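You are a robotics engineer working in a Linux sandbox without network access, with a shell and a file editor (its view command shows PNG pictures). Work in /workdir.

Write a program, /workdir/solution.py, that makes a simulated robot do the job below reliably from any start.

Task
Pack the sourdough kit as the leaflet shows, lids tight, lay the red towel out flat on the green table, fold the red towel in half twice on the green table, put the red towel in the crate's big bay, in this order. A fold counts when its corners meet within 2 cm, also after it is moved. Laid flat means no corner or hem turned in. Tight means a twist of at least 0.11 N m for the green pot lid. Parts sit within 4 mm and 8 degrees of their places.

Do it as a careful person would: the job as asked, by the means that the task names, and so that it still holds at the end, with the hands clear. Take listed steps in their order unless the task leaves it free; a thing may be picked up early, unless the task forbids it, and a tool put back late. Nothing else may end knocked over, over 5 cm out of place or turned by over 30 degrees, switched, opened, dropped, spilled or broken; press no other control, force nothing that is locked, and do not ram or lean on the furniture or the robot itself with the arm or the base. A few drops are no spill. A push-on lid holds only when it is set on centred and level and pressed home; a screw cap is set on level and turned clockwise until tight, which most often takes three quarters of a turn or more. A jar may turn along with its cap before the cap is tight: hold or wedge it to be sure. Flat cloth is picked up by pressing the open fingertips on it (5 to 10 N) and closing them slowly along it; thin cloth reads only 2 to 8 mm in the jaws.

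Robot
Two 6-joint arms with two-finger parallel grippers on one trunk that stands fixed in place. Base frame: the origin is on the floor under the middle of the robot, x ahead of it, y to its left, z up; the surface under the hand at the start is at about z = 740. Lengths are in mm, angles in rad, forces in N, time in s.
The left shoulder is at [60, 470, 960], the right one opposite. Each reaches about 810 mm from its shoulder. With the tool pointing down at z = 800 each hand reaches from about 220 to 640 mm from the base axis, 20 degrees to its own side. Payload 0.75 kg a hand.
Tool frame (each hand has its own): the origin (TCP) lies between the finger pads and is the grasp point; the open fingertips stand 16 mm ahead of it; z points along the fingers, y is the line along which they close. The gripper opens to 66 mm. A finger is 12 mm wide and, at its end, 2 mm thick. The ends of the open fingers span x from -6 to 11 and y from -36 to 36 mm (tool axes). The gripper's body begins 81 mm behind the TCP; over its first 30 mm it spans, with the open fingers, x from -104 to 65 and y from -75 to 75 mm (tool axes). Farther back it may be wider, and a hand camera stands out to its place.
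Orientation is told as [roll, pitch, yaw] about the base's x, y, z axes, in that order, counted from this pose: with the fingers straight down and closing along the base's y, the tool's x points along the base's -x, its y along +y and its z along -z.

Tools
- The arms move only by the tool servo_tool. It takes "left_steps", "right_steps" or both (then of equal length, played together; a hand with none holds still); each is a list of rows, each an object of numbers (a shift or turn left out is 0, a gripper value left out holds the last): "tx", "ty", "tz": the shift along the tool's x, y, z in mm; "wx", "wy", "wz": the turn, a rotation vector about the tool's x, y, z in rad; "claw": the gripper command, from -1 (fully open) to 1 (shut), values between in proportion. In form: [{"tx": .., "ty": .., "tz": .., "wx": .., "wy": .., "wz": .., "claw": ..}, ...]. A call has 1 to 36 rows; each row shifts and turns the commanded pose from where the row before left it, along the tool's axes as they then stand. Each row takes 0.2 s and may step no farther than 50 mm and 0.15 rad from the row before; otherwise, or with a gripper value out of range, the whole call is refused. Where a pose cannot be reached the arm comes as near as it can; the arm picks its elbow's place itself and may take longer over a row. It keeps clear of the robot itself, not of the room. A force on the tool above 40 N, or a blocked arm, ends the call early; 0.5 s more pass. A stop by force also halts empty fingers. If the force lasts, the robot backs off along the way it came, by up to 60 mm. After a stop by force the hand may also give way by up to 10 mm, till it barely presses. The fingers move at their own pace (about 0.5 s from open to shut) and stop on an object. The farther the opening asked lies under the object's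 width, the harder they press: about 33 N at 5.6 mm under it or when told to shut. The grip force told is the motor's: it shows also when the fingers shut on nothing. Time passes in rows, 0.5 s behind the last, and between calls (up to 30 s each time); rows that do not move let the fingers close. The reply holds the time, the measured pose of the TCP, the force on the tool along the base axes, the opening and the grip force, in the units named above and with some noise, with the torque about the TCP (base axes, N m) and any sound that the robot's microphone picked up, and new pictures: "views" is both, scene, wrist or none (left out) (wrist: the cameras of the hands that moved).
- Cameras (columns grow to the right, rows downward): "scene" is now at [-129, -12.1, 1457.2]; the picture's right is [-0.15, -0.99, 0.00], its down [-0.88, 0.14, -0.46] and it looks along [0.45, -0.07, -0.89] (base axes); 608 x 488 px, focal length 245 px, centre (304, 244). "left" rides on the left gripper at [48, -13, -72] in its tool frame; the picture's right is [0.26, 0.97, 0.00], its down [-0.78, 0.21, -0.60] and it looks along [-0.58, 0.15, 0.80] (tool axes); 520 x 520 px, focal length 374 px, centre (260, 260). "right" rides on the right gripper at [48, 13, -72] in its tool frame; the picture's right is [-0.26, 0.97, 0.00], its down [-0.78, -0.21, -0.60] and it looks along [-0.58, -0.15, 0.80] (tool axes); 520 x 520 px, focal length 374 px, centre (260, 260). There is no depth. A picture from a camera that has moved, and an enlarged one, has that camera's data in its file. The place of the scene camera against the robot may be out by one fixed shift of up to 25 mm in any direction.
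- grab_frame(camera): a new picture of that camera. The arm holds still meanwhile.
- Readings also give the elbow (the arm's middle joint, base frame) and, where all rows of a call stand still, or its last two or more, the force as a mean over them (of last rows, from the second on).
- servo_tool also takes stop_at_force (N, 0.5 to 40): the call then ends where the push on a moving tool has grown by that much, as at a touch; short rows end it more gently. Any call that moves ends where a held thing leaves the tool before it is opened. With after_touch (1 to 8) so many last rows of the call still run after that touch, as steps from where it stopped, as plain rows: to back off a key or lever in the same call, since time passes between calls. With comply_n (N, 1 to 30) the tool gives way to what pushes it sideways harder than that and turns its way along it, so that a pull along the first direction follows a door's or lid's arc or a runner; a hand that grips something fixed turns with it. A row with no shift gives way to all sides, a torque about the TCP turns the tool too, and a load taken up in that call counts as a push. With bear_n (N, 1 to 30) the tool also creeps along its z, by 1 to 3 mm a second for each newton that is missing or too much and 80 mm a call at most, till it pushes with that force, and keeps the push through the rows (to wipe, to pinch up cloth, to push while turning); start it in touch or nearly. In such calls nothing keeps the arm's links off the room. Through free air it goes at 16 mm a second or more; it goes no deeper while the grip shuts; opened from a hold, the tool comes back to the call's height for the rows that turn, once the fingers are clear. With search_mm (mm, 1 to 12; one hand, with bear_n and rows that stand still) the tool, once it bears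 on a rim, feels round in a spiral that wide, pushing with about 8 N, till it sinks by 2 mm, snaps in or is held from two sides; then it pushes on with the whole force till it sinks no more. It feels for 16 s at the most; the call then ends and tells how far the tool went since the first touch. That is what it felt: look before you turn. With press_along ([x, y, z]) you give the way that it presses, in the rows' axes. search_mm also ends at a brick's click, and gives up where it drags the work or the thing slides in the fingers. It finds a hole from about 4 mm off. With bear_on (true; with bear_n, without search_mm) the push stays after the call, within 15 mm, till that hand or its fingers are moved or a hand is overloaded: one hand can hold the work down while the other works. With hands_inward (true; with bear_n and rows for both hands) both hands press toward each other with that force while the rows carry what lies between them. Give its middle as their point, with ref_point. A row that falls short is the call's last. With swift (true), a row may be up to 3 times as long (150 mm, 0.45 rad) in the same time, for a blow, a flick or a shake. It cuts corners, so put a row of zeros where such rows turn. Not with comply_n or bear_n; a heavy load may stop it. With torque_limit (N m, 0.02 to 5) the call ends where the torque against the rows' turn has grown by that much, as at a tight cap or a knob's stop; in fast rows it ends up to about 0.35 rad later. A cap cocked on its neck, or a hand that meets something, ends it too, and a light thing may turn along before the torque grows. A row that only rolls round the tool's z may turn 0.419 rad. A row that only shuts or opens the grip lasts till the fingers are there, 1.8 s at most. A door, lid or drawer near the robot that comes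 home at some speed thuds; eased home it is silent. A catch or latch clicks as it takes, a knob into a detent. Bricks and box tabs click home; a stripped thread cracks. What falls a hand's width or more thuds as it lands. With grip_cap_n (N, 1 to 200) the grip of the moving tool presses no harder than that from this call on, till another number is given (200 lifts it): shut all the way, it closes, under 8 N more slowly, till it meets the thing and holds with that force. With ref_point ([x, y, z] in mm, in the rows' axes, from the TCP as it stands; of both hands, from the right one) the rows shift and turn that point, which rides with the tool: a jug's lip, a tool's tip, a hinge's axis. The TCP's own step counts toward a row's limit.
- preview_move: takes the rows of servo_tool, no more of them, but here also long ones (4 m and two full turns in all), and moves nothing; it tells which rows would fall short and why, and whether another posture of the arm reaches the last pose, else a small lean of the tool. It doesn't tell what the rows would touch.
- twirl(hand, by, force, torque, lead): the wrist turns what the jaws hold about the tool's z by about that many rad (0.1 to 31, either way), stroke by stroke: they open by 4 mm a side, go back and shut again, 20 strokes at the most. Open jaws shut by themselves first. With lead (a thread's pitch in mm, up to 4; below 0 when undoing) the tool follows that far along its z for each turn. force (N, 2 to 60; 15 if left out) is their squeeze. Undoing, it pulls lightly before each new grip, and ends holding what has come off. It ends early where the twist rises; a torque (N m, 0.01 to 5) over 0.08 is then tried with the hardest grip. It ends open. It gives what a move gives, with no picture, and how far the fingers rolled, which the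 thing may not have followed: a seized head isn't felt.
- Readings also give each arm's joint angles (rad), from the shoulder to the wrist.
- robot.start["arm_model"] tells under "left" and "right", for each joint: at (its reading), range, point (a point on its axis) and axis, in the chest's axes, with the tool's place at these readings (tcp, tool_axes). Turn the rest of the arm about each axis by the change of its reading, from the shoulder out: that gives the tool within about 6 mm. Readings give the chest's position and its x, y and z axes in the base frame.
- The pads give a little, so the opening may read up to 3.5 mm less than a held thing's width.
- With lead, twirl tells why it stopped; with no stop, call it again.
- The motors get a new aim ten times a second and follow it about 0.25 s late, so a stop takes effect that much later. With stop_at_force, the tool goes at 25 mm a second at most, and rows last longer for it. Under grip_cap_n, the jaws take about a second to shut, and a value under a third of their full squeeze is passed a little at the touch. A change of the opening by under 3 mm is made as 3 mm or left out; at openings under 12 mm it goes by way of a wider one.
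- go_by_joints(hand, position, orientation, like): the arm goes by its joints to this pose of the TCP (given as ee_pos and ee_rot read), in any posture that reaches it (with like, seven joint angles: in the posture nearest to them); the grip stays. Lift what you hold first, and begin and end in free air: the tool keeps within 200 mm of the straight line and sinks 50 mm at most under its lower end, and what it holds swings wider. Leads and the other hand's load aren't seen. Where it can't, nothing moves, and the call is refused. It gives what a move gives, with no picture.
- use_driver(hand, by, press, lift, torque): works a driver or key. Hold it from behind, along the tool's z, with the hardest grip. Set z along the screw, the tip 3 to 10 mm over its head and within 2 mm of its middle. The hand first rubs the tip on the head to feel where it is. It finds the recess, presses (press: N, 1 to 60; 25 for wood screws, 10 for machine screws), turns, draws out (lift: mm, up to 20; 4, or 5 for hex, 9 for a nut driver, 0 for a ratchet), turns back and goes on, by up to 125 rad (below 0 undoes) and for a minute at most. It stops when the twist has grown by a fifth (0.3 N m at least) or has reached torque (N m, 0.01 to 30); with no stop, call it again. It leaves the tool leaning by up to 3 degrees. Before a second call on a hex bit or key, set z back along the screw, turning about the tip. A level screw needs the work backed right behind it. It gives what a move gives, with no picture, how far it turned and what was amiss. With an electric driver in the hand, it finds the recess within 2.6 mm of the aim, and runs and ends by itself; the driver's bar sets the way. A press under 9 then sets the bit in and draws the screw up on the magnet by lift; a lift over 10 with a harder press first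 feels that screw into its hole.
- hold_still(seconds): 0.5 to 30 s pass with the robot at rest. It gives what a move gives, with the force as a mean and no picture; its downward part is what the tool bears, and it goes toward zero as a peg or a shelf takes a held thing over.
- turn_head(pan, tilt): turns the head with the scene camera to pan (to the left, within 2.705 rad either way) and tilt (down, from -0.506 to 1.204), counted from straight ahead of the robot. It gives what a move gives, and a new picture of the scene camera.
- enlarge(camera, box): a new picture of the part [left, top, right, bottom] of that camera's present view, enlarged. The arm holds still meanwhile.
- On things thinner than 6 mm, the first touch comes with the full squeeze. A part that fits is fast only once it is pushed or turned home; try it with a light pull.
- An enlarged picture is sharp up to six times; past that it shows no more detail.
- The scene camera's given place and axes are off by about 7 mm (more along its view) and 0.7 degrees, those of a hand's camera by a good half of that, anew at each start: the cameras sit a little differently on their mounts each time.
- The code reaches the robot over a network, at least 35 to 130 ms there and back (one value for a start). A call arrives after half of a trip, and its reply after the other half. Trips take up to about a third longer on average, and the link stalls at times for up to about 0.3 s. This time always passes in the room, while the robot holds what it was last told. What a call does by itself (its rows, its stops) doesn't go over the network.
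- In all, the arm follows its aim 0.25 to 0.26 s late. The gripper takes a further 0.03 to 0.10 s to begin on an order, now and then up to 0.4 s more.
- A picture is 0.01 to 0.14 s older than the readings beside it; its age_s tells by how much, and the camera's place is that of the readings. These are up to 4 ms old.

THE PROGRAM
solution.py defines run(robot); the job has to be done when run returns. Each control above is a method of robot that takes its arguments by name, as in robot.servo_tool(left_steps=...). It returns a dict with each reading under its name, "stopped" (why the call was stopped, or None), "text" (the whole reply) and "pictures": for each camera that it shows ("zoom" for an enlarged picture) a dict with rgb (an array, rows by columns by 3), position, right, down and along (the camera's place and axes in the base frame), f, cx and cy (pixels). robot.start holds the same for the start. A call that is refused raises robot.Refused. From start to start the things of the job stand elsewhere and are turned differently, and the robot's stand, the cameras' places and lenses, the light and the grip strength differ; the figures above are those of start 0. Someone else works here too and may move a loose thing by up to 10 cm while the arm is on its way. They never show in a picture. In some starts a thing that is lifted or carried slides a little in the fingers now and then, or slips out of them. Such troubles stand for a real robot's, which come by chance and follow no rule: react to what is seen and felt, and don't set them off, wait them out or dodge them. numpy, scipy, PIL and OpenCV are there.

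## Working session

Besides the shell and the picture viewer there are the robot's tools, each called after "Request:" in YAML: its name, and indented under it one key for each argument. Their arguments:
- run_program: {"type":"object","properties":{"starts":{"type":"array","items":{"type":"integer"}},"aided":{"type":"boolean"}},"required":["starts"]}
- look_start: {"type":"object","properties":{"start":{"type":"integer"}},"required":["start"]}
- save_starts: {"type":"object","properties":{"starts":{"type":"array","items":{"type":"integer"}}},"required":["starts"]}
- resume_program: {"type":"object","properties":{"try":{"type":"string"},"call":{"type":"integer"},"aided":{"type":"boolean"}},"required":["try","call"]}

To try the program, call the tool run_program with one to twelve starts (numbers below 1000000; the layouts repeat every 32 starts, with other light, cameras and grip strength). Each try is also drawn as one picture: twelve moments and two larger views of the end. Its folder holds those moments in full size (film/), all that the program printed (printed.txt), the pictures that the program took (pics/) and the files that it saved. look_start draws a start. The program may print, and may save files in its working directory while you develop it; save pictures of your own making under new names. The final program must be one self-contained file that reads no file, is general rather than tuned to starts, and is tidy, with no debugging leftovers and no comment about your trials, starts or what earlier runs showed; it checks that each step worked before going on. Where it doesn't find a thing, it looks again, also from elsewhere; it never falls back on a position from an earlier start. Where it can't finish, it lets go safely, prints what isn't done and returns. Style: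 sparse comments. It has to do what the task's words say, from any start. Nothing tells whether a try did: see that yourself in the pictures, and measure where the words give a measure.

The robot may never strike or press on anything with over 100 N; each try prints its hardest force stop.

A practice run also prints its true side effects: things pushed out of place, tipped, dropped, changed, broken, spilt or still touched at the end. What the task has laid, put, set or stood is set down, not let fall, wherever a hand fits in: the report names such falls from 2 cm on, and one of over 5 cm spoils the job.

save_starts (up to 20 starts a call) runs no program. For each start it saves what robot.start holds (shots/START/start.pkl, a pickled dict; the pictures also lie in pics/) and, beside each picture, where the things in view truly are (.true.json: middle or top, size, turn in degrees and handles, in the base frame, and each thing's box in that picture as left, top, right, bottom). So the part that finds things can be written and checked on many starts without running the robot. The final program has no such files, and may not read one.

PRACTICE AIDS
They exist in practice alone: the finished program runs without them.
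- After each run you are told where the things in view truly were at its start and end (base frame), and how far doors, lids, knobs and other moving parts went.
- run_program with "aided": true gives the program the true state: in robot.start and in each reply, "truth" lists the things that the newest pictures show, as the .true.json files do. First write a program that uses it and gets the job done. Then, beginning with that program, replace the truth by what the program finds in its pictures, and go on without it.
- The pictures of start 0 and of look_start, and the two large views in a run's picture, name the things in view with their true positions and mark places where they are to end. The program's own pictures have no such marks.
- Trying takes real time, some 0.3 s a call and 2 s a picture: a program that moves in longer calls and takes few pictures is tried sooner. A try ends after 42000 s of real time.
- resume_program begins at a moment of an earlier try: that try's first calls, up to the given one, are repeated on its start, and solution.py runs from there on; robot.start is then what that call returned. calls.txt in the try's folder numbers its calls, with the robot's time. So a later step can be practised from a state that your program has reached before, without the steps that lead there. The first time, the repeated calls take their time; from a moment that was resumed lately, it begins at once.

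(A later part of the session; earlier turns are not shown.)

```bash
cd /workdir && cat src/00* src/10_geom.py src/20_view.py
```

```text
"""Packs the sourdough kit, lays out and folds the red towel and puts it in the crate's bay."""
import contextlib
import itertools

import cv2
import numpy as np
from scipy import ndimage
from scipy.spatial.transform import Rotation

TABLE = 740.0
DEG = np.pi / 180
X, Y, Z = np.eye(3)
norm = np.linalg.norm


class Trouble(Exception):
    """A step did not work."""


# ---------------------------------------------------------------- geometry

def first(option):
    return option[0]


def spin(vector):
    return cv2.Rodrigues(np.asarray(vector, float))[0]


def pose(p=(0, 0, 0), R=np.eye(3)):
    T = np.eye(4)
    T[:3, :3], T[:3, 3] = R, p
    return T


def standing(xy, yaw=0.0, z=TABLE):
    return pose([xy[0], xy[1], z], spin(yaw * Z))


def inverse(T):
    return pose(-T[:3, :3].T @ T[:3, 3], T[:3, :3].T)


def carry(T, points):
    return np.asarray(points, float) @ T[:3, :3].T + T[:3, 3]


def shifted(T, by):
    return pose(T[:3, 3] + by, T[:3, :3])


def nudged(T, twist):
    return pose(T[:3, 3] + twist[:3], spin(twist[3:]) @ T[:3, :3])


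def gap(A, B):
    return np.r_[B[:3, 3] - A[:3, 3], Rotation.from_matrix(B[:3, :3] @ A[:3, :3].T).as_rotvec()]


def unit(v):
    v = np.asarray(v, float)
    return v / (norm(v, axis=-1, keepdims=True) + 1e-12)


def wrap(angle):
    return (angle + np.pi) % (2 * np.pi) - np.pi


def bearing(v):
    return np.arctan2(v[1], v[0])


def heading(angle):
    return np.array([np.cos(angle), np.sin(angle), 0.0])


def tilt(T):
    return np.arccos(np.clip(T[2, 2], -1, 1))


def upright(T, p):
    return standing(p, bearing(T[:3, 0]), p[2])


def spread(*sigmas):
    """Covariance of a twist from three deviations in mm and three in degrees."""
    return np.diag((np.array(sigmas, float) * [1, 1, 1, DEG, DEG, DEG] + 1e-5) ** 2)


def downward(yaw, lean=0.0):
    """Tool axes with the fingers pointing down, leaning toward the bearing yaw."""
    return spin(yaw * Z) @ spin((np.pi - lean) * Y)
# ---------------------------------------------------------------- pictures

# Each tint is a stretch in the plane of log(R/G) and log(B/G), with a tolerance.
TINTS = {
    'table': ((-.22, -.13), (-.29, -.19), .10),
    'green': ((-.60, -.28), (-1.2, -.48), .19),
    'yellow': ((.17, -.72), (.32, -1.9), .20),
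    'blue': ((-.36, .24), (-.8, .55), .20),
    'purple': ((.22, .22), (.65, .65), .16),
    'red': ((.66, -.13), (1.7, -.3), .24),
    'wood': ((.12, -.24), (.30, -.60), .11),
    'grey': ((.01, -.07), (-.01, .06), .10),
}


class View:
    """A picture and the pose T of its camera."""

    def __init__(self, rgb, T, f, centre):
        self.T, self.f, self.centre = T, f, np.asarray(centre) - 0.5
        self.rgb = cv2.GaussianBlur(np.asarray(rgb, np.float32), (0, 0), 0.8)
        self.size = np.array(self.rgb.shape[1::-1])
        self.clear = np.ones(self.rgb.shape[:2], np.float32)
        logs = np.log(self.rgb + 6)
        self.chroma = logs[..., ::2] - logs[..., 1:2]
        usual = np.float32([-.255, -.155])
        table = self.chroma[::4, ::4].reshape(-1, 2)
        table = table[norm(table - usual, axis=1) < .16]
        if len(table) > 200:
            self.chroma -= np.median(table, 0) - usual
        self.maps = {}

    @property
    def eye(self):
        return self.T[:3, 3]

    def tint(self, name):
        if name not in self.maps:
            if name == 'white':
                self.maps[name] = self.tint('grey') * np.clip(self.rgb[..., 1] / 40 - 2, 0, 1)
            else:
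                a, b, tolerance = map(np.float32, TINTS[name])
                along = np.clip((self.chroma - a) @ (b - a) / ((b - a) @ (b - a)), 0, 1)
                off = norm(self.chroma - a - along[..., None] * (b - a), axis=2)
                self.maps[name] = np.clip(2 - 1.5 * off / tolerance, 0, 1)
        return self.maps[name]

    def project(self, points):
        d = (np.asarray(points) - self.eye) @ self.T[:3, :3]
        return d[..., :2] / np.maximum(d[..., 2:], 1) * self.f + self.centre

    def onto(self, pixels, z):
        d = (np.asarray(pixels) - self.centre) / self.f @ self.T[:3, :2].T + self.T[:3, 2]
        return self.eye + d * (z - self.eye[2]) / d[..., 2:]

    def sees(self, points):
        return sample(self.clear, self.project(points)) > 0.99


def sample(image, pixels):
    grid = np.asarray(pixels, np.float32)
    if not grid.size:
        return np.zeros(grid.shape[:-1] + image.shape[2:])
    values = cv2.remap(image, grid.reshape(-1, grid.shape[-2], 2), None, cv2.INTER_LINEAR)
    return values.reshape(grid.shape[:-1] + image.shape[2:])


def camera_pose(picture):
    axes = np.array([picture['right'], picture['down'], picture['along']], float).T
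    return pose(picture['position'], Rotation.from_matrix(axes).as_matrix())


def blobs(mask, least):
    """The connected patches of a mask, largest first."""
    count, labels, stats, _ = cv2.connectedComponentsWithStats(np.uint8(mask))
    order = sorted(range(1, count), key=lambda k: -stats[k, 4])
    return [labels == k for k in order if stats[k, 4] >= least]


# ---------------------------------------------------------------- shapes

def drum(radius, low, high):
    return np.array([-radius, -radius, low]), np.array([radius, radius, high]), True


def block(low, high):
    return np.array(low, float), np.array(high, float), False


def line(a, b, out, step):
    """Edge samples: each a point, the edge's direction and the way out of the coloured side."""
    a, b = np.array(a, float), np.array(b, float)
    count = int(np.clip(norm(b - a) / step, 1, 120))
    points = a + (np.arange(count)[:, None] + 0.5) / count * (b - a)
    return np.stack(np.broadcast_arrays(points, unit(b - a), out), 1)


def ring(centre, radius, step, outward=1.0, rise=0.0):
    angles = np.linspace(0, 2 * np.pi, int(2 * np.pi * radius / step) + 6, endpoint=False)
    radial = np.c_[np.cos(angles), np.sin(angles), 0 * angles]
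    return np.stack([centre + radius * radial, np.cross(Z, radial), outward * radial + rise * Z], 1)


def drum_outline(low, high, eye, step):
    radius, edges = high[0], []
    for z, side in ((low[2], -1), (high[2], 1)):
        rim = ring(z * Z, radius, step, 0.7, 0.7 * side)
        wall_shows = rim[:, 0, :2] @ eye[:2] > radius ** 2
        edges.append(rim[wall_shows != (side * (eye[2] - z) > 0)])
    if norm(eye[:2]) > radius:
        for side in (-1, 1):
            out = heading(bearing(eye) + side * np.arccos(radius / norm(eye[:2])))
            edges.append(line(radius * out + low[2] * Z, radius * out + high[2] * Z, out, step))
    return edges


def block_outline(low, high, eye, step):
    faces = [(k, side, bound[k]) for k in range(3) for side, bound in ((-1, low), (1, high))]
    edges = []
    for i, si, ci in faces:
        for j, sj, cj in faces:
            if i != j and si * (eye[i] - ci) > 0 >= sj * (eye[j] - cj):
                a, b, out = low.copy(), high.copy(), np.zeros(3)
                a[[i, j]] = b[[i, j]] = ci, cj
                out[[i, j]] = 0.7 * si, 0.7 * sj
                edges.append(line(a, b, out, step))
    return edges


class Thing:
    """A rigid thing made of drums and blocks; T is the pose of the middle of its foot."""

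    def __init__(self, name, tint, solids, rims=(), seat=None):
        self.name, self.tint, self.solids, self.rims, self.seat = name, tint, solids, rims, seat
        self.radius = max(high[0] for _, high, _ in solids)
        self.width = 2 * max(high[1] for _, high, _ in solids)
        self.height = max([high[2] for _, high, _ in solids] + [centre[2] for centre, _ in rims])
        self.T = None

    @property
    def foot(self):
        return self.T[:3, 3]

    @property
    def middle(self):
        return carry(self.T, self.height / 2 * Z)

    @property
    def top(self):
        return max(carry(self.T, corners)[:, 2].max() for corners in self.corners())

    def corners(self):
        """For each solid, points that span it, in the thing's own frame."""
        for low, high, is_round in self.solids:
            plan = (ring(0 * Z, high[0], 12)[:, 0, :2] if is_round else
                    [(x, y) for x in np.linspace(low[0], high[0], 5) for y in (low[1], high[1])])
            yield np.array([[x, y, z] for x, y in plan for z in (low[2], high[2])])

    def cast(self, eye, points):
        """Where the rays from the eye first meet the thing; 1 is at the points."""
        back = inverse(self.T)
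        o = carry(back, eye)
        d = carry(back, points) - o + 1e-9
        nearest = np.full(len(d), np.inf)
        for low, high, is_round in self.solids:
            a, b = (low - o) / d, (high - o) / d
            near, far = np.minimum(a, b).max(1), np.maximum(a, b).min(1)
            if is_round:
                A, B = (d[:, :2] ** 2).sum(1), d[:, :2] @ o[:2]
                root = np.sqrt(np.maximum(B * B - A * (o[:2] @ o[:2] - high[0] ** 2), 0))
                near, far = np.maximum(near, (-B - root) / A), np.minimum(far, (root - B) / A)
            nearest = np.where((0 < near) & (near < far), np.minimum(nearest, near), nearest)
        return nearest

    def contour(self, eye, step):
        return np.vstack([edge for low, high, is_round in self.solids
                          for edge in (drum_outline if is_round else block_outline)(low, high, eye, step)])

    def markings(self, step):
        return [ring(np.array(centre, float), radius, step, -1.0) for centre, radius in self.rims]

    def outline(self, view):
        step = 4 * norm(view.eye - self.middle) / view.f
        contour = self.contour(carry(inverse(self.T), view.eye), step)
        edges = np.vstack([contour] + self.markings(step)) @ self.T[:3, :3].T
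        edges[:, 0] += self.foot
        meets = self.cast(view.eye, edges[:, 0] + 0.8 * edges[:, 2])
        return edges[np.where(np.arange(len(edges)) < len(contour), np.isinf(meets), meets > 0.999)]


class Crate(Thing):
    DECK, FLOOR = 23.0, 5.0
    HOLES = ((-78, -161, 27.3), (0, -161, 24.85), (78, -161, 22.4), (78, -95, 19.9), (-82, -95, 20.4))
    SLOT = np.array([0, -93.0, 0])
    BAY = np.array([0, 62.0, FLOOR])

    def __init__(self):
        solids = [block((-126, -195, 0), (126, -65, self.DECK)), block((-126, 190, 0), (126, 195, 36)),
                  block((-126, -65, 0), (-121, 195, 36)), block((121, -65, 0), (126, 195, 36))]
        super().__init__('crate', 'wood', solids, [((x, y, self.DECK), r) for x, y, r in self.HOLES])

    def contour(self, eye, step):
        edges = super().contour(eye, step)
        inside = (np.abs(edges[:, 0, :2]) < (125, 194)).all(1)
        edges[inside, 0, 2] = np.maximum(edges[inside, 0, 2], self.FLOOR)
        return edges

    def markings(self, step):
        slot = self.SLOT + self.DECK * Z
        sides = [line(slot + side * across - along, slot + side * across + along, -side * unit(across), step)
                 for across, along in ((3.05 * Y, 40 * X), (41.3 * X, 2 * Y)) for side in (-1, 1)]
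        return super().markings(step) + sides


class Table(Thing):
    def __init__(self):
        super().__init__('table', 'table', [block((-350, -600, -25), (350, 600, 0))])

    def contour(self, eye, step):
        edges = super().contour(eye, step)
        return edges[edges[:, 0, 2] > -0.1]


class Fingers(Thing):
    """The two wedges of a gripper, in its tool frame."""

    def __init__(self, opening):
        super().__init__('fingers', 'grey', [drum(1, 0, 1)])
        self.opening, self.T = opening, pose()

    def hulls(self, view, length):
        for side in (-1, 1):
            corners = np.array([[x, side * (self.opening / 2 + y), 15.7 - d] for d in (0, length)
                                for x in (8.4 + .196 * d, -1.6 - .353 * d) for y in (.095 * d, 1.65 + .445 * d)])
            yield corners[cv2.convexHull(np.float32(view.project(corners)), returnPoints=False)[:, 0]]

    def outline(self, view):
        edges = np.vstack([line(a, b, unit(np.cross(b - a, a - view.eye)), 0.8)
                           for hull in self.hulls(view, 30) for a, b in zip(hull, np.roll(hull, -1, 0))])
        return edges[edges[:, 0, 2] > -6]

    def mask(self, view):
        for hull in self.hulls(view, 75):
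            corners = np.int32(view.project(hull))
            cv2.fillConvexPoly(view.clear, corners, 0.0)
            cv2.polylines(view.clear, [corners], True, 0.0, 5)


# ---------------------------------------------------------------- fitting shapes to pictures

def trace(view, thing, others=()):
    """The thing's visible edge points, their pixels and their outward normals in the picture."""
    edges = thing.outline(view)
    edges = edges[view.sees(edges[:, 0])]
    for other in others:
        if other is not thing:
            behind = np.inf if other.tint == thing.tint else 1.0
            edges = edges[(other.cast(view.eye, edges[:, 0] + 1.5 * edges[:, 2] + 1.5 * Z) >= behind)
                          & (other.cast(view.eye, edges[:, 0] - edges[:, 2] + 1.5 * Z) >= 1.0)]
    pixels = view.project(edges[:, 0])
    normals = unit(view.project(edges[:, 0] + edges[:, 1]) - pixels)[:, ::-1] * (1, -1)
    outward = ((view.project(edges[:, 0] + edges[:, 2]) - pixels) * normals).sum(1)
    return edges[:, 0], pixels, normals * np.sign(outward)[:, None]


def probe(view, tint, pixels, normals, reach, any_edge=False):
    """How far out along each normal the picture's edge lies, and how distinct it is (0 to 1)."""
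    steps = np.arange(-reach - 3.5, reach + 3.6, 0.5)
    grid = pixels[:, None] + steps[:, None] * normals[:, None]
    beside = normals[:, None, ::-1] * (1.2, -1.2)
    rgb = (sample(view.rgb, grid + beside) + sample(view.rgb, grid - beside)) / 2
    member, clear = sample(view.tint(tint), grid), sample(view.clear, grid) > 0.99
    change = (rgb[:, 4:-8] - rgb[:, 8:-4]) / (rgb.mean((1, 2), keepdims=True) + 20)
    contrast = norm(change, axis=2)
    fitting = np.maximum(member[:, :-12] - member[:, 12:], 0)
    if tint in ('wood', 'white'):
        fitting = np.maximum(fitting, member[:, :-12] * np.minimum(change[..., 0] * 8, 1))
    if any_edge:
        fitting = np.maximum(fitting, np.minimum(5 * contrast, 0.7))
    fitting *= clear[:, :-12] & clear[:, 12:]
    before, middle, after = contrast[:, :-2], contrast[:, 1:-1], contrast[:, 2:]
    fitting = fitting[:, 1:-1] * (middle >= np.maximum(before, after))
    offsets = steps[7:-7] + (after - before) / np.maximum(8 * middle - 4 * before - 4 * after, 1e-3)
    best = np.arange(len(pixels)), (middle * fitting * np.exp(-0.5 * (steps[7:-7] / reach) ** 2)).argmax(1)
    return np.clip(offsets[best], -reach, reach), fitting[best]


def match(view, traces, reach, width=3):
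    """The shift of the traced outlines, within reach pixels, that best agrees with the tints."""
    span = np.arange(-(reach // width), reach // width + 1) * width
    shifts = np.stack(np.meshgrid(span, span), -1).reshape(-1, 1, 2)
    score, count = np.zeros(len(shifts)), 8
    for tint, (_, pixels, normals) in traces:
        if len(pixels):
            some = slice(None, None, 1 + len(pixels) // 120)
            at, out = pixels[some] + shifts, width * normals[some]
            inside, outside = sample(view.tint(tint), at - out), sample(view.tint(tint), at + out)
            if tint == 'wood':
                darker = sample(view.rgb, at + out)[..., 0] / (sample(view.rgb, at - out)[..., 0] + 1)
                outside = outside * np.clip(5 * darker - 3.7, 0, 1)
            score += (inside * (1 - outside) * sample(view.clear, at + out)).sum(1)
            count += at.shape[1]
    best = score.argmax()
    return score[best] / count, shifts[best, 0]


def slide(view, thing, poses, shifts):
    """Leaves the thing at the pose and shift whose outline lies best on the picture's edges."""
    soft = cv2.GaussianBlur(np.log(view.rgb + 15), (0, 0), 2.5)
    slopes = [cv2.Sobel(soft, cv2.CV_32F, 1 - k, k) * view.clear[..., None] for k in (0, 1)]
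    options = []
    for thing.T in poses:
        points, _, normals = (values[::3] for values in trace(view, thing))
        if len(points) > 8:
            pixels = view.project(points + shifts[:, None])
            across = norm(sum(sample(slopes[k], pixels) * normals[:, k, None] for k in (0, 1)), axis=2)
            scores = np.tanh(across / 0.5).mean(1) - 0.003 * norm(shifts, axis=1)
            options.append((scores.max(), shifted(thing.T, shifts[scores.argmax()])))
    thing.T = max(options, key=first, default=(0, thing.T))[1]


def aim(view, things, others, reach, rolls=(0,)):
    """Turns the camera so that the outlines of the things roughly cover them."""
    start, options = view.T, []
    for roll in rolls:
        view.T = start @ pose(R=spin(roll * DEG * Z))
        score, shift = match(view, [(thing.tint, trace(view, thing, others)) for thing in things], reach, 4)
        options.append((score, view.T @ pose(R=spin(np.array([shift[1], -shift[0], 0]) * 0.85 / view.f))))
    view.T = max(options, key=first)[1]


def align(view, loose, others=(), camera=spread(0, 0, 0, 0, 0, 0), reaches=(6, 4, 2.5, 2), start=None, any_edge=False):
    """Moves the camera and the loose things ({thing: covariance}) till their edges meet the picture's.

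    Returns the share of each thing's outline that was found, and the camera's new covariance."""
    bodies = [view] + list(loose)
    origins = [view.T if start is None else start] + [thing.T for thing in loose]
    prior = np.zeros((6 * len(bodies),) * 2)
    for k, covariance in enumerate([camera] + list(loose.values())):
        prior[6 * k:6 * k + 6, 6 * k:6 * k + 6] = np.linalg.inv(covariance)
    found, normal = dict.fromkeys(loose, 0.0), prior
    for reach in reaches:
        slopes, offsets, strengths = [], [], []
        for k, thing in enumerate(loose, 1):
            points, pixels, normals = trace(view, thing, others)
            if len(points) < 4:
                continue
            offset, strength = probe(view, thing.tint, pixels, normals, reach, any_edge)
            found[thing] = ((strength > 0.3) & (np.abs(offset) < 1.5)).sum() / (len(points) + 8)
            depth = (points - view.eye) @ view.T[:3, 2]
            pull = np.c_[view.f * normals, -((pixels - view.centre) * normals).sum(1)] / depth[:, None]
            pull = pull @ view.T[:3, :3].T
            slope = np.zeros((len(points), len(prior)))
            slope[:, :6] = -np.c_[pull, np.cross(points - view.eye, pull)]
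            slope[:, 6 * k:6 * k + 6] = np.c_[pull, np.cross(points - thing.foot, pull)]
            slopes.append(slope)
            offsets.append(offset)
            strengths.append(strength * (strength > 0.2))
        if not slopes:
            break
        slope, offset, strength = np.vstack(slopes), np.concatenate(offsets), np.concatenate(strengths)
        gone = np.concatenate([gap(origin, body.T) for origin, body in zip(origins, bodies)])
        step = np.zeros(len(prior))
        for scale in (1, 0.5, 0.35, 0.3):
            weight = strength / (1 + ((offset - slope @ step) / (scale * reach)) ** 2) ** 2
            normal = slope.T @ (weight[:, None] * slope) + prior
            step = np.linalg.solve(normal, slope.T @ (weight * offset) - prior @ gone)
        for body, twist in zip(bodies, step.reshape(-1, 6)):
            body.T = nudged(body.T, twist)
    return found, np.linalg.inv(normal)[:6, :6]cat: 'src/00*': No such file or directory
```

```bash
cd /workdir && cat src/30_kin.py src/40_rig.py
```

```text
# ---------------------------------------------------------------- arm geometry

UPPER = np.array([59.4, 0, 300.0])
LINKS = (0 * Z, UPPER, 300 * Z, 0 * Z, 199.7 * Z, 0 * Z)
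AXES = (Z, Y, Y, Z, Y, Z)
REACH = 602.0


def forward(shoulder, q):
    """The tool pose and its Jacobian."""
    p, R, joints = shoulder, np.eye(3), []
    for axis, link, angle in zip(AXES, LINKS, q):
        joints.append((p, R @ axis))
        R = R @ spin(axis * angle)
        p = p + R @ link
    return pose(p, R), np.array([np.r_[np.cross(axis, p - at), axis] for at, axis in joints]).T


def wrist(T):
    return carry(T, -LINKS[4])


def backward(shoulder, T):
    w = wrist(T) - shoulder
    a, b = norm(UPPER), norm(LINKS[2])
    d = min(norm(w), a + b - 0.01)
    rise = np.arccos((a * a + d * d - b * b) / (2 * a * d))
    bend = np.arccos((d * d - a * a - b * b) / (2 * a * b))
    crook = np.arctan2(UPPER[0], UPPER[2])
    q = [bearing(w), np.arctan2(norm(w[:2]), w[2]) - rise - crook, bend + crook]
    R = (spin(q[0] * Z) @ spin((q[1] + q[2]) * Y)).T @ T[:3, :3]
    return np.array(q + [bearing(R[:, 2]), np.arccos(np.clip(R[2, 2], -1, 1)), np.arctan2(R[2, 1], -R[2, 0])])


def weight_moments(q):
    """Roughly what each joint bears of the arm's weight, in N m."""
    T, J = forward(0 * Z, q)
    hand = J[2] + np.cross(J[3:].T, -110 * T[:3, 2])[:, 2]
    upper, fore = (spin(q[1] * Y) @ UPPER)[0], 300 * np.sin(q[1] + q[2])
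    return (-7 * hand + [0, 12 * upper + 4 * fore, 4 * fore, 0, 0, 0]) / 1000
# ---------------------------------------------------------------- the robot

OPEN = 66.0
TIP = np.array([3.4, 0, 15.7])
PAD = np.array([2.6, 0, 11.7])
FIXED = spread(0, 0, 0, 0, 0, 0)
STIFFNESS = np.array([345, 345, 345, 200, 200, 200]) * 1000.0
ROW_KEYS = ('tx', 'ty', 'tz', 'wx', 'wy', 'wz')


class Arm:
    """One arm. Poses are true ones: the errors of its readings are learnt from its camera."""

    def __init__(self, rig, side):
        self.rig, self.side = rig, side
        self.shoulder = np.array(rig.reply['arm_model'][side]['point'][1]) + np.round(rig.reply['chest position'])
        self.sign = np.sign(self.shoulder[1])
        self.errors = np.zeros(18)  # joint zeros, twist of the base, twist of the tool
        self.doubt = np.diag(np.r_[(DEG * np.array([1, .3, .4, 2.5, 2, 2.5])) ** 2,
                                   np.diag(spread(15, 15, 2, .15, .15, .1)), np.diag(spread(.8, .7, .5, .25, .3, .1))])
        self.mount = inverse(self.reading) @ camera_pose(rig.reply['pictures'][side])
        self.mount_doubt = None
        self.slack = np.zeros(6)
        self.command = pose(self.compensated(self.angles)[:3, 3], downward(0))
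        self.bias = np.zeros(6)
        self.aim = self.load = self.hold = None

    @property
    def reading(self):
        R = Rotation.from_euler('xyz', self.rig.reply[self.side + '_ee_rot']).as_matrix()
        return pose(self.rig.reply[self.side + '_ee_pos'], R @ downward(0))

    @property
    def angles(self):
        return backward(self.shoulder, self.reading)

    @property
    def width(self):
        return self.rig.reply[self.side + '_grip_width']

    @property
    def tool(self):
        return self.true(self.angles, self.errors)

    def frames(self, errors):
        return nudged(pose(self.shoulder), errors[6:12]), nudged(pose(), errors[12:])

    def true(self, q, errors):
        base, tool = self.frames(errors)
        return base @ forward(0 * Z, q + errors[:6])[0] @ tool

    def joints(self, T):
        base, tool = self.frames(self.errors)
        return backward(0 * Z, inverse(base) @ T @ inverse(tool)) - self.errors[:6]

    def strain(self, T):
        """0 where the arm reaches the pose with ease, 1 at its limits."""
        w = wrist(T) - self.shoulder - self.errors[6:9]
        if norm(w) > REACH:
            return (norm(w) - REACH) / 40 + 1
        q = self.joints(T)
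        return max(0, (norm(w) - REACH) / 40 + 1, (220 - norm(w[:2])) / 70, (0.55 - q[4]) / 0.33, (q[4] - 1.9) / 0.25,
                   (abs(q[5]) - 2.5) / 0.45, (abs(q[3]) - 2.4) / 0.5)

    def radial(self, point):
        return bearing(point[:2] - self.shoulder[:2])

    def compensated(self, q):
        """The command under which the joints come to rest at q, given their sag and friction."""
        load = weight_moments(q)
        friction = np.array([4.0, 3.6 + 1.15 * abs(load[1]), 7.0, 2.2, 1.8, 5.0])
        return forward(self.shoulder, q + (friction * self.slack - 2.9 * load) / 1000)[0]

    def path(self, goal, speed=210.0, start=None):
        start = self.tool if start is None else start
        qa, qb = self.joints(start), self.joints(goal)
        a, b = start[:3, 3], goal[:3, 3]
        halfway = self.true((qa + qb) / 2, self.errors)
        turn = norm(gap(start, halfway)[3:]) + norm(gap(halfway, goal)[3:])
        count = int(np.ceil(max(norm(b - a) / (0.2 * speed), turn / 0.11, np.abs(qb - qa).max() / 0.2, 1e-3)))
        strides = np.ones(count) if count < 2 else np.r_[0.5, np.ones(count - 1), 0.6, 0.2]
        return [pose(a + s * (b - a), self.true(qa + s * (qb - qa), self.errors)[:3, :3])
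                for s in np.cumsum(strides) / strides.sum()]

    def row(self, command):
        step = gap(pose(), inverse(self.command) @ command)
        step /= max(1, norm(step[:3]) / 49.5, norm(step[3:]) / 0.149)
        self.command = self.command @ nudged(pose(), step)
        return dict(zip(ROW_KEYS, map(float, step)))

    def rows(self, path):
        rows, last = [], self.angles
        for T in path:
            q = self.joints(T)
            self.slack = np.clip(self.slack + (q - last) / 0.004, -1, 1)
            rows.append(self.row(nudged(self.compensated(q), self.bias)))
            last = q
        return rows

    def resync(self):
        self.command, self.bias = self.reading, np.zeros(6)

    def go(self, *goals, speed=210.0, **options):
        path = []
        for goal in goals:
            path += self.path(goal, speed, path[-1] if path else None)
        return self.rig.follow({self: path}, **options)

    def miss(self, goal, point=TIP):
        return carry(self.tool, point) - carry(goal, point)

    def nudge(self, by, point=TIP):
        """A small shift of a point of the tool. The wrist, whose joints stick least, makes most of it."""
        centre = wrist(self.command)
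        lever = carry(self.command, point) - centre
        turn = 0.7 * np.cross(lever, by * (1, 1, 0)) / (lever @ lever)
        command = pose(centre + by - np.cross(turn, lever), spin(turn) @ self.command[:3, :3]) @ pose(LINKS[4])
        self.act([self.row(command)])

    def lower(self, goal, point=TIP, stride=3.0, push=6.0, gate=None):
        """Sinks to the goal in short steered steps, or till the command is ahead by push; returns the height left.

        Down to the height gate it sinks slowly unless it is well centred."""
        lag, miss = 0.0, self.miss(goal, point)
        for _ in range(40):
            if miss[2] < 0.7 or lag > push:
                break
            down = min(stride, miss[2] + 0.5)
            if gate is not None and gate + 1 < miss[2] < gate + 7 and norm(miss[:2]) > 1.0:
                down = 1.2
            self.nudge(np.r_[-0.6 * np.clip(miss[:2], -4, 4), -down], point)
            height, miss = miss[2], self.miss(goal, point)
            lag = max(0.85 * lag + down - (height - miss[2]), 0)
            log('     lower', miss, '%.1f' % lag)  #DBG
        return miss[2]

    def press(self, force, start):
        """Commands the joints past the pose start so that they push straight down."""
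        q = self.joints(start)
        yielding = -force * forward(0 * Z, q)[1][2] / STIFFNESS
        return self.rig.follow({self: self.path(self.true(q + yielding, self.errors), 80, self.aim)}, touching=True)

    def roll(self, angle, step=0.14, **options):
        """Turns the last joint alone."""
        count = int(np.ceil(abs(angle) / step))
        self.command = self.command @ pose(R=spin(angle * Z))
        return self.act([{'wz': float(angle / count)}] * count, **options)

    def grip(self, opening, steps=1, **options):
        claws = 1 - 2 * np.linspace(self.width, opening, steps + 1)[1:] / OPEN
        return self.act([{'claw': float(np.clip(claw, -1, 1))} for claw in claws], **options)

    def check_load(self):
        if self.load and self.width < max(self.load.width - 12, 0.8):
            part, self.load = self.load, None
            raise Trouble(f'the {part.name} slipped out of the fingers')

    def act(self, rows, **options):
        reply = self.rig.call('servo_tool', **{self.side + '_steps': rows}, **options)
        if 'bear_n' in options or reply['stopped']:
            self.resync()
        return reply

    def picture(self):
        """What the hand's camera sees, placed in the tool frame, with the fingers masked out."""
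        shot = self.rig.call('grab_frame', camera=self.side)['pictures'][self.side]
        view = View(shot['rgb'], self.mount, shot['f'], (shot['cx'], shot['cy']))
        fingers = Fingers(self.width)
        if self.mount_doubt is None:
            view.T = view.T @ pose([*match(view, [('grey', trace(view, fingers))], 45)[1] * -95 / view.f, 0])
            found, _ = align(view, {fingers: FIXED}, (), spread(5, 4, 5, .3, .3, .3), (14, 10, 6, 4, 2), self.mount)
            if found[fingers] > 0.45:
                self.mount, self.mount_doubt = view.T, spread(1, 1, 1, .3, .3, .3)
        elif self.load is None and self.width > 55:
            self.mount_doubt = align(view, {fingers: FIXED}, (), self.mount_doubt, (3, 2))[1]
            self.mount = view.T
        view.T = self.mount
        fingers.mask(view)
        return view

    def camera_model(self):
        """The camera's pose, and how it changes with the errors."""
        q = self.angles
        T = self.true(q, self.errors) @ self.mount
        return T, np.array([gap(T, self.true(q, self.errors + 1e-5 * e) @ self.mount) for e in np.eye(18)]).T * 1e5


class Rig:
    """The robot: both arms and the scene camera."""

    def __init__(self, robot):
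        self.robot, self.reply = robot, robot.start
        self.left, self.right = Arm(self, 'left'), Arm(self, 'right')
        self.arms = self.left, self.right
        self.head, self.sounds = None, ''

    def call(self, name, **arguments):
        reply = getattr(self.robot, name)(**arguments)
        record(name, arguments, reply)  #DBG
        self.sounds += str(reply.get('heard', ''))
        if 'left_ee_pos' in reply:
            self.reply = reply
        return reply

    def follow(self, paths, rest=0, touching=False, **options):
        """Plays the paths together; tells whether they ran to their end."""
        count = max(map(len, paths.values())) + rest
        for arm, path in paths.items():
            arm.aim = path[-1]
        rows = {arm: arm.rows(path + path[-1:] * (count - len(path))) for arm, path in paths.items()}
        for at in range(0, count, 36):
            reply = self.call('servo_tool', **{arm.side + '_steps': rows[arm][at:at + 36] for arm in paths},
                              **options)
            if reply['stopped'] or any('out of reach' in key for key in reply):
                for arm in paths:
                    arm.resync()
                return False
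        if not touching:
            for arm in paths:
                arm.bias = gap(arm.compensated(arm.angles), arm.command)
        return True

    def go(self, goals, speed=210.0, **options):
        return self.follow({arm: arm.path(goal, speed) for arm, goal in goals.items()}, **options)

    def park(self, arms=None):
        paths = {}
        for arm in arms or self.arms:
            goal = pose([290, arm.sign * 620, 1000], downward(0))
            if norm(gap(arm.tool, goal)[:3]) > 40:
                raised = shifted(arm.tool, max(900 - arm.tool[2, 3], 0) * Z)
                paths[arm] = arm.path(raised) + arm.path(goal, start=raised)
        if paths:
            self.follow(paths)

    def face(self, pan, tilt):
        self.call('turn_head', pan=pan, tilt=tilt)
        self.call('hold_still', seconds=0.5)
        shot = self.call('grab_frame', camera='scene')['pictures']['scene']
        self.head = View(shot['rgb'], camera_pose(shot), shot['f'], (shot['cx'], shot['cy']))

    def overview(self, points, f):
        """An enlarged scene picture of focal length f, tiled so as to cover the points."""
        size = self.head.size
        pixels = np.clip(self.head.project(points), 0, size)
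        tile = size * self.head.f / f
        counts = np.minimum(np.ceil(np.ptp(pixels, axis=0) / tile - 0.02), size // tile).astype(int)
        corner = np.clip((pixels.min(0) + pixels.max(0) - counts * tile) / 2, 0, size - counts * tile)
        shots = [[self.call('enlarge', camera='scene', box=np.r_[corner + tile * (i, j), corner + tile * (i + 1, j + 1)]
                            .tolist())['pictures']['zoom'] for i in range(counts[0])] for j in range(counts[1])]
        shot = shots[0][0]
        return View(np.vstack([np.hstack([shot['rgb'] for shot in row]) for row in shots]),
                    self.head.T, shot['f'], (shot['cx'], shot['cy']))
```

```bash
cd /workdir && cat src/50_scene.py src/55_plan.py
```

```text
# ---------------------------------------------------------------- what is on the table

POTS = (('green', 52, 62), ('yellow', 47, 56), ('purple', 42, 50), ('blue', 37, 44))
CELL = 4.0
GRID = np.stack(np.meshgrid(np.arange(140, 1080, CELL), np.arange(-920, 800, CELL), TABLE, indexing='ij'), -1)[:, :, 0]
STILL = spread(.4, .4, 0, 0, 0, .1)
LOOSE = spread(12, 12, 0, 0, 0, 8)


def disk(radius):
    return cv2.getStructuringElement(cv2.MORPH_ELLIPSE, (2 * radius + 1,) * 2)


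def morph(mask, operation, radius):
    return cv2.morphologyEx(np.uint8(mask), operation, disk(radius)) > 0


def cells(points):
    return np.clip(np.rint((points[..., :2] - GRID[0, 0, :2]) / CELL), 0, np.array(GRID.shape[:2]) - 1).astype(np.int32)


def footprint(points):
    hull = cv2.convexHull(cells(points)[:, ::-1].copy())
    return cv2.fillConvexPoly(np.zeros(GRID.shape[:2], np.float32), hull, 1.0)


class Scene:
    """The things on the table, as last seen."""

    def __init__(self, rig):
        self.rig = rig
        self.table, self.crate = Table(), Crate()
        self.pots, self.lids = [], []
        for (tint, width, height), (x, y, _) in zip(POTS, Crate.HOLES):
            r = width / 2
            self.pots.append(Thing(tint + ' pot', tint, [drum(r + .1, .4, height - 14), drum(r - 2.6, 20, height - 1.3)],
                                   [((0, 0, height), r - 4.6)], pose([x, y, Crate.FLOOR])))
            self.lids.append(Thing(tint + ' lid', tint, [drum(r + .85, 0, 14.5)],
                                   seat=pose([x, y, Crate.FLOOR + height - 11])))
        self.brush = Thing('brush', 'wood', [drum(18.3, .4, 22), drum(19, 22, 31.5), drum(12.5, 42, 53.5)],
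                           seat=pose([*Crate.HOLES[4][:2], Crate.FLOOR]))
        self.scraper = Thing('scraper', 'white', [block((-40, -2, 0), (40, 2, 60))],
                             seat=pose(Crate.SLOT + Crate.FLOOR * Z))
        self.rest = Thing('scraper rest', 'wood', [block((-40, -20, 0), (40, 20, 6)), block((-36, -7, 6), (36, 7, 18))])
        self.parts = [self.scraper, self.brush] + self.pots + self.lids
        self.packed = []
        self.towel = self.leaflet = None

    @property
    def known(self):
        return [thing for thing in [self.crate, self.rest] + self.parts if thing.T is not None]

    def on_table(self, points, margin=0.0):
        return (np.abs(carry(inverse(self.table.T), points)[..., :2]) < self.table.solids[0][1][:2] - margin).all(-1)

    def overview(self):
        low, high, _ = self.table.solids[0]
        corners = [[x, y, z] for x, z in ((low[0] - 15, 0), (high[0], 45)) for y in (low[1] - 20, high[1] + 20)]
        return self.rig.overview(carry(self.table.T, corners), 1080)

    def find_table(self):
        """Finds the table and the crate, and from their edges the scene camera's true pose."""
        self.rig.face(0.0, 0.85)
        head = self.rig.head
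        patches = blobs(morph(sample(head.tint('table'), head.project(GRID)) > 0.5, cv2.MORPH_OPEN, 3), 10000)
        if not patches:
            raise Trouble('the green table is not in view')
        low, high = np.percentile(GRID[patches[0]], (0.5, 99.5), axis=0)
        self.table.T = standing([high[0] - 345, (low[1] + high[1]) / 2])
        view = self.overview()
        doubt, free = spread(1, 1, 20, 1.5, 1.5, 1.5), spread(80, 80, 0, 0, 0, 0)
        align(view, {self.table: free}, (), doubt, (40, 30, 20, 10, 6, 3), head.T)
        self.find_crate(view)
        align(view, {self.table: free, self.crate: LOOSE}, [self.crate], doubt, (4, 2, 2), head.T)
        head.T = view.T
        return view

    def best_place(self, view, thing, guesses, reach=24):
        """Tries the guessed poses and leaves the thing at the best; returns how well it fits there."""
        options = []
        others = self.known
        for thing.T in guesses:
            score, shift = match(view, [(thing.tint, trace(view, thing, others))], reach)
            middle = thing.middle
            options.append((score, shifted(thing.T, view.onto(view.project(middle) + shift, middle[2]) - middle)))
        fits = []
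        for score, thing.T in sorted(options, key=lambda option: -option[0])[:3]:
            found = align(view, {thing: LOOSE}, others)[0][thing]
            fits.append(((score + found) / 2, thing.T))
        score, thing.T = max(fits, key=first, default=(0, None))
        return score

    def find_crate(self, view):
        warm = (np.abs(view.chroma - np.float32([.28, -.42])) < (.21, .32)).all(2).astype(np.float32)
        plan = (sample(warm, view.project(GRID + 18 * Z)) > 0.5) & self.on_table(GRID)
        guesses = []
        for patch in blobs(morph(ndimage.binary_fill_holes(plan), cv2.MORPH_OPEN, 4), 2000)[:1]:
            centre, (a, b), angle = cv2.minAreaRect(np.float32(GRID[patch][:, :2]))
            guesses = [standing(centre, (angle + 90 * (a > b) + half + more) * DEG)
                       for half in (0, 180) for more in (-4, -2, 0, 2, 4)]
        if self.crate.T is not None:
            guesses.append(self.crate.T)
        if self.best_place(view, self.crate, guesses) < 0.35:
            raise Trouble('the crate is not in view')
        self.follow_crate()

    def follow_crate(self):
        for part in self.packed:
            part.T = self.crate.T @ part.seat

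    def find_part(self, view, part):
        marked = morph(view.tint(part.tint) > 0.5, cv2.MORPH_OPEN, 1)
        stats, centres = cv2.connectedComponentsWithStats(np.uint8(marked))[2:]
        z = TABLE + 6 * (part is self.scraper)
        spots = view.onto(centres[(stats[:, 4] > 120) & (stats[:, 4] < 15000)], z + part.height / 2)
        yaws = np.arange(0, 180, 15) * DEG if part is self.scraper else (0,)
        part.T = None
        score = self.best_place(view, part, [standing(spot, yaw, z) for spot in spots[self.on_table(spots)] for yaw in yaws])
        log('  find', part.name, round(score, 2))  #DBG
        if score < 0.35:
            part.T = None

    def find_clutter(self, view):
        """Estimates the heights of the towel and of the leaflet, which leans away from its foot."""
        inside = self.on_table(GRID, 12)
        self.towel = np.zeros(GRID.shape[:2], np.float32)
        red = (sample(view.tint('red'), view.project(GRID + 12 * Z)) > 0.5) & inside
        for patch in blobs(morph(red, cv2.MORPH_CLOSE, 4), 300):
            self.towel[patch] = np.minimum(15 + 1.5 * CELL * ndimage.distance_transform_edt(patch), 60)[patch]
        self.leaflet = np.zeros_like(self.towel)
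        white = (sample(view.tint('white'), view.project(GRID)) > 0.5) & inside
        for patch in blobs(morph(morph(white, cv2.MORPH_CLOSE, 1), cv2.MORPH_OPEN, 2), 1200):
            behind = np.cumsum(footprint(GRID[patch]), axis=0) * CELL
            self.leaflet = np.maximum(self.leaflet, np.minimum(2.8 * behind, 280), dtype=np.float32)

    def survey(self):
        """Looks at the whole table with the arms out of the way."""
        self.rig.park()
        if self.table.T is None:
            view = self.find_table()
        else:
            view = self.overview()
            self.find_crate(view)
        wanted = [part for part in self.pots + [self.scraper, self.brush] + self.lids
                  if part not in self.packed and all(arm.load is not part for arm in self.rig.arms)]
        for part in wanted:
            part.T = None
        for part in wanted:
            self.find_part(view, part)
            if part is self.scraper and part.T is not None:
                self.rest.T = shifted(part.T, -6 * Z)
        align(view, {thing: LOOSE for thing in self.known if thing in wanted + [self.rest]}, self.known)
        self.find_clutter(view)
        show('survey', view, self.known + [self.table], self.known)  #DBG
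        return view

    def sight(self, arm, target=None):
        """Looks through the hand's camera: places what it holds and the target, and learns the arm's errors.

        Returns the share of each thing's outline that was seen."""
        view = arm.picture()
        held = self.check_hold(arm, view) if arm.load not in (None, self.scraper) else 0
        expected, slopes = arm.camera_model()
        doubt = slopes @ arm.doubt @ slopes.T + spread(.3, .3, .3, .08, .08, .08)
        others = self.known
        marks = [thing for thing in others if all(a.load is not thing for a in self.rig.arms)]
        view.T, reaches = expected, (6, 4, 2.5, 2)
        if np.trace(doubt[3:, 3:]) > (0.8 * DEG) ** 2 or np.trace(doubt[:3, :3]) > 4 ** 2:
            aim(view, marks, others, 88, range(-9, 10, 3))
            aim(view, marks, others, 16, range(-2, 3))
            reaches = (20, 14, 10, 8) + reaches
        elif target is not None:
            self.best_place(view, target, [target.T], 30)
        loose = {thing: LOOSE if thing is target else spread(1.5, 1.5, 1, 1, 1, .1) if thing in self.packed else STILL
                 for thing in marks}
        found, left = align(view, {**loose, self.table: spread(.4, .4, .3, 0, 0, .03)}, others, doubt, reaches, expected)
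        change = gap(expected, view.T)
        if max(found.values()) > 0.6 and change @ np.linalg.solve(doubt, change) < 40:
            gain = arm.doubt @ slopes.T @ np.linalg.inv(doubt)
            arm.errors += gain @ change
            arm.doubt -= gain @ (doubt - left) @ gain.T
            arm.doubt[6:9, 6:9] += 0.02 * np.eye(3)
        log('  sight', arm.side, tw(change), 'chi %.1f' % (change @ np.linalg.solve(doubt, change)), 'held %.2f' % held, {t.name: round(float(f), 1) for t, f in found.items() if f > 0 or t is target})  #DBG
        if arm.load:
            arm.load.T, found[arm.load] = arm.tool @ arm.hold, held
        if target is not None:
            seen = arm.tool @ arm.mount @ inverse(view.T) @ target.T
            target.T = shifted(target.T, (seen[:3, 3] - target.foot) * (1, 1, 0))
        show(arm.side, view, others + [self.table], others)  #DBG
        self.follow_crate()
        return found

    def check_hold(self, arm, view):
        """Finds how a round part sits in the fingers, where it may have slid or pivoted."""
        part = arm.load
        pivoted = [pose(PAD, spin(angle * DEG * Y)) @ pose(-PAD) @ arm.hold for angle in range(-18, 19, 3)]
        slide(view, part, pivoted, np.array([[x, 0, z] for x in range(-8, 9) for z in range(-8, 11)]))
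        found = align(view, {part: spread(2, 1, 2, 2, 3, 1)}, reaches=(7, 5, 3, 2, 2), any_edge=True)[0][part]
        log('  hold', part.name, '%.2f' % found, tw(gap(arm.hold, part.T)))  #DBG
        show('hold', view, [part])  #DBG
        if found > 0.6:
            arm.hold = part.T
        part.T = arm.tool @ arm.hold
        return found

    def follow_moved_crate(self):
        """Finds the crate again near its last place, while an arm may hide some of it."""
        guesses = [self.crate.T @ pose(R=spin(angle * DEG * Z)) for angle in range(-30, 31, 3)]
        if self.best_place(self.overview(), self.crate, guesses, 120) < 0.3:
            raise Trouble('the crate is not in view')
        self.follow_crate()

    def check_blade(self, arm):
        """Finds from the scene camera how the scraper sits in the fingers."""
        part = arm.load
        part.T = arm.tool @ arm.hold
        view = self.rig.overview(part.middle + [[-20, -20, -20], [20, 20, 20]], 1400)
        axes = np.kron(np.eye(2), part.T[:3, :3])
        found = align(view, {part: axes @ spread(6, .3, 6, .1, 8, .1) @ axes.T}, reaches=(20, 14, 9, 6, 4, 2.5))[0][part]
        log('  blade', '%.2f' % found, tw(gap(arm.hold, inverse(arm.tool) @ part.T)))  #DBG
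        show('blade', view, [part])  #DBG
        if found > 0.35:
            arm.hold = inverse(arm.tool) @ part.T
        part.T = arm.tool @ arm.hold
        truth(part)  #DBG

    def calibrate(self):
        """Shows each hand's camera the things on its side from several poses."""
        parts = np.mean([part.foot for part in self.parts if part.T is not None], 0)
        marks = {self.rig.left: parts, self.rig.right: carry(self.crate.T, -80 * Y)}
        for turn, lean, back, z in ((0, 0, 150, 1010), (-60, 0, 120, 930), (0, 28, 190, 920), (60, 0, 120, 930)):
            goals = {}
            for arm, mark in marks.items():
                yaw = arm.radial(mark) + turn * DEG
                spot = (mark - back * heading(yaw) - arm.shoulder)[:2]
                spot = arm.shoulder[:2] + unit(spot) * np.clip(norm(spot), 240 + 3 * lean, 430)
                goals[arm] = pose([*spot, z], downward(bearing(mark[:2] - spot + 40 * heading(yaw)[:2]), lean * DEG))
            self.rig.go(goals, rest=2)
            for arm in marks:
                self.sight(arm)
# ---------------------------------------------------------------- keeping clear

BODY = np.array([[x, y, -81.0] for x in np.linspace(-104, 65, 13) for y in np.linspace(-75, 75, 11)]
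                + [[65, y, z] for z in np.linspace(-72, -150, 6) for y in np.linspace(-45, 45, 7)])


def hand_points(opening):
    fingers = [[x, side * (opening / 2 + y), TIP[2] - d] for d in range(0, 97, 8) for side in (-1, 1)
               for x in np.linspace(-3 - .353 * d, 10 + .196 * d, 3 + d // 30) for y in (.095 * d, 2 + .445 * d)]
    return np.vstack([fingers, BODY])


class Relief:
    """How high things stand on the table, widened by margins of -1 to 4 cells."""

    def __init__(self, scene, *without):
        heights = TABLE + np.maximum(scene.towel * ('towel' not in without), scene.leaflet)
        for thing in scene.known:
            if thing not in without:
                for corners in thing.corners():
                    corners = carry(thing.T, corners)
                    heights = np.maximum(heights, footprint(corners) * np.float32(corners[:, 2].max()))
        self.heights = heights
        self.maps = np.array([cv2.erode(heights, disk(1))] + [cv2.dilate(heights, disk(margin)) for margin in range(5)])

    def depths(self, points):
        """How deep the points reach into the relief, for each margin."""
        i, j = cells(points).T
        return (self.maps[:, i, j] - points[:, 2]).max(1)

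    def cost(self, arm, T, points):
        """How awkward and how tight the pose is; about 40 at the limit of what can be done."""
        strain = max(arm.strain(T), arm.strain(shifted(T, 80 * Z)))
        if strain > 1:
            return np.inf
        depths, q = self.depths(carry(T, points)), arm.joints(T)
        return (np.inf if depths[0] > 0 else
                np.clip(depths[1:], 0, 8) @ (6, 2, 1, .5, .3) + 40 * strain ** 3 + 2 * abs(q[3]) + 1.5 * q[5] ** 2)

    def best_pose(self, arm, place, hold, opening, turns=24):
        """The cost and the tool pose of the best way to have a thing, held so, at that place."""
        points, best = hand_points(opening), (np.inf, None)
        for turn in range(turns):
            T = place @ pose(R=spin(2 * np.pi * turn / turns * Z)) @ inverse(hold)
            if abs(T[2, 1]) < 0.15:
                best = min(best, (self.cost(arm, T, points), T), key=first)
        return best

    def travel(self, arm, goal, rest=2):
        """Up, across over everything and down to the goal."""
        points = hand_points(arm.width)
        if arm.load:
            points = np.vstack([points] + [carry(arm.hold, corners) for corners in arm.load.corners()])
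        for _ in range(3):
            start = arm.tool
            top = max(T[2, 3] + self.depths(carry(T, points))[-1] for T in [start] + arm.path(goal, 60)) + 15
            if not arm.load and norm(arm.miss(goal)[:2]) > 40:
                top = max(top, TABLE + 95)
            arm.go(*[shifted(T, (top - T[2, 3]) * Z) for T in (start, goal) if T[2, 3] < top], goal, rest=rest)
            arm.check_load()
            if norm(arm.miss(goal)) < 12:
                return
        raise Trouble(f'the {arm.side} arm is held up')
```

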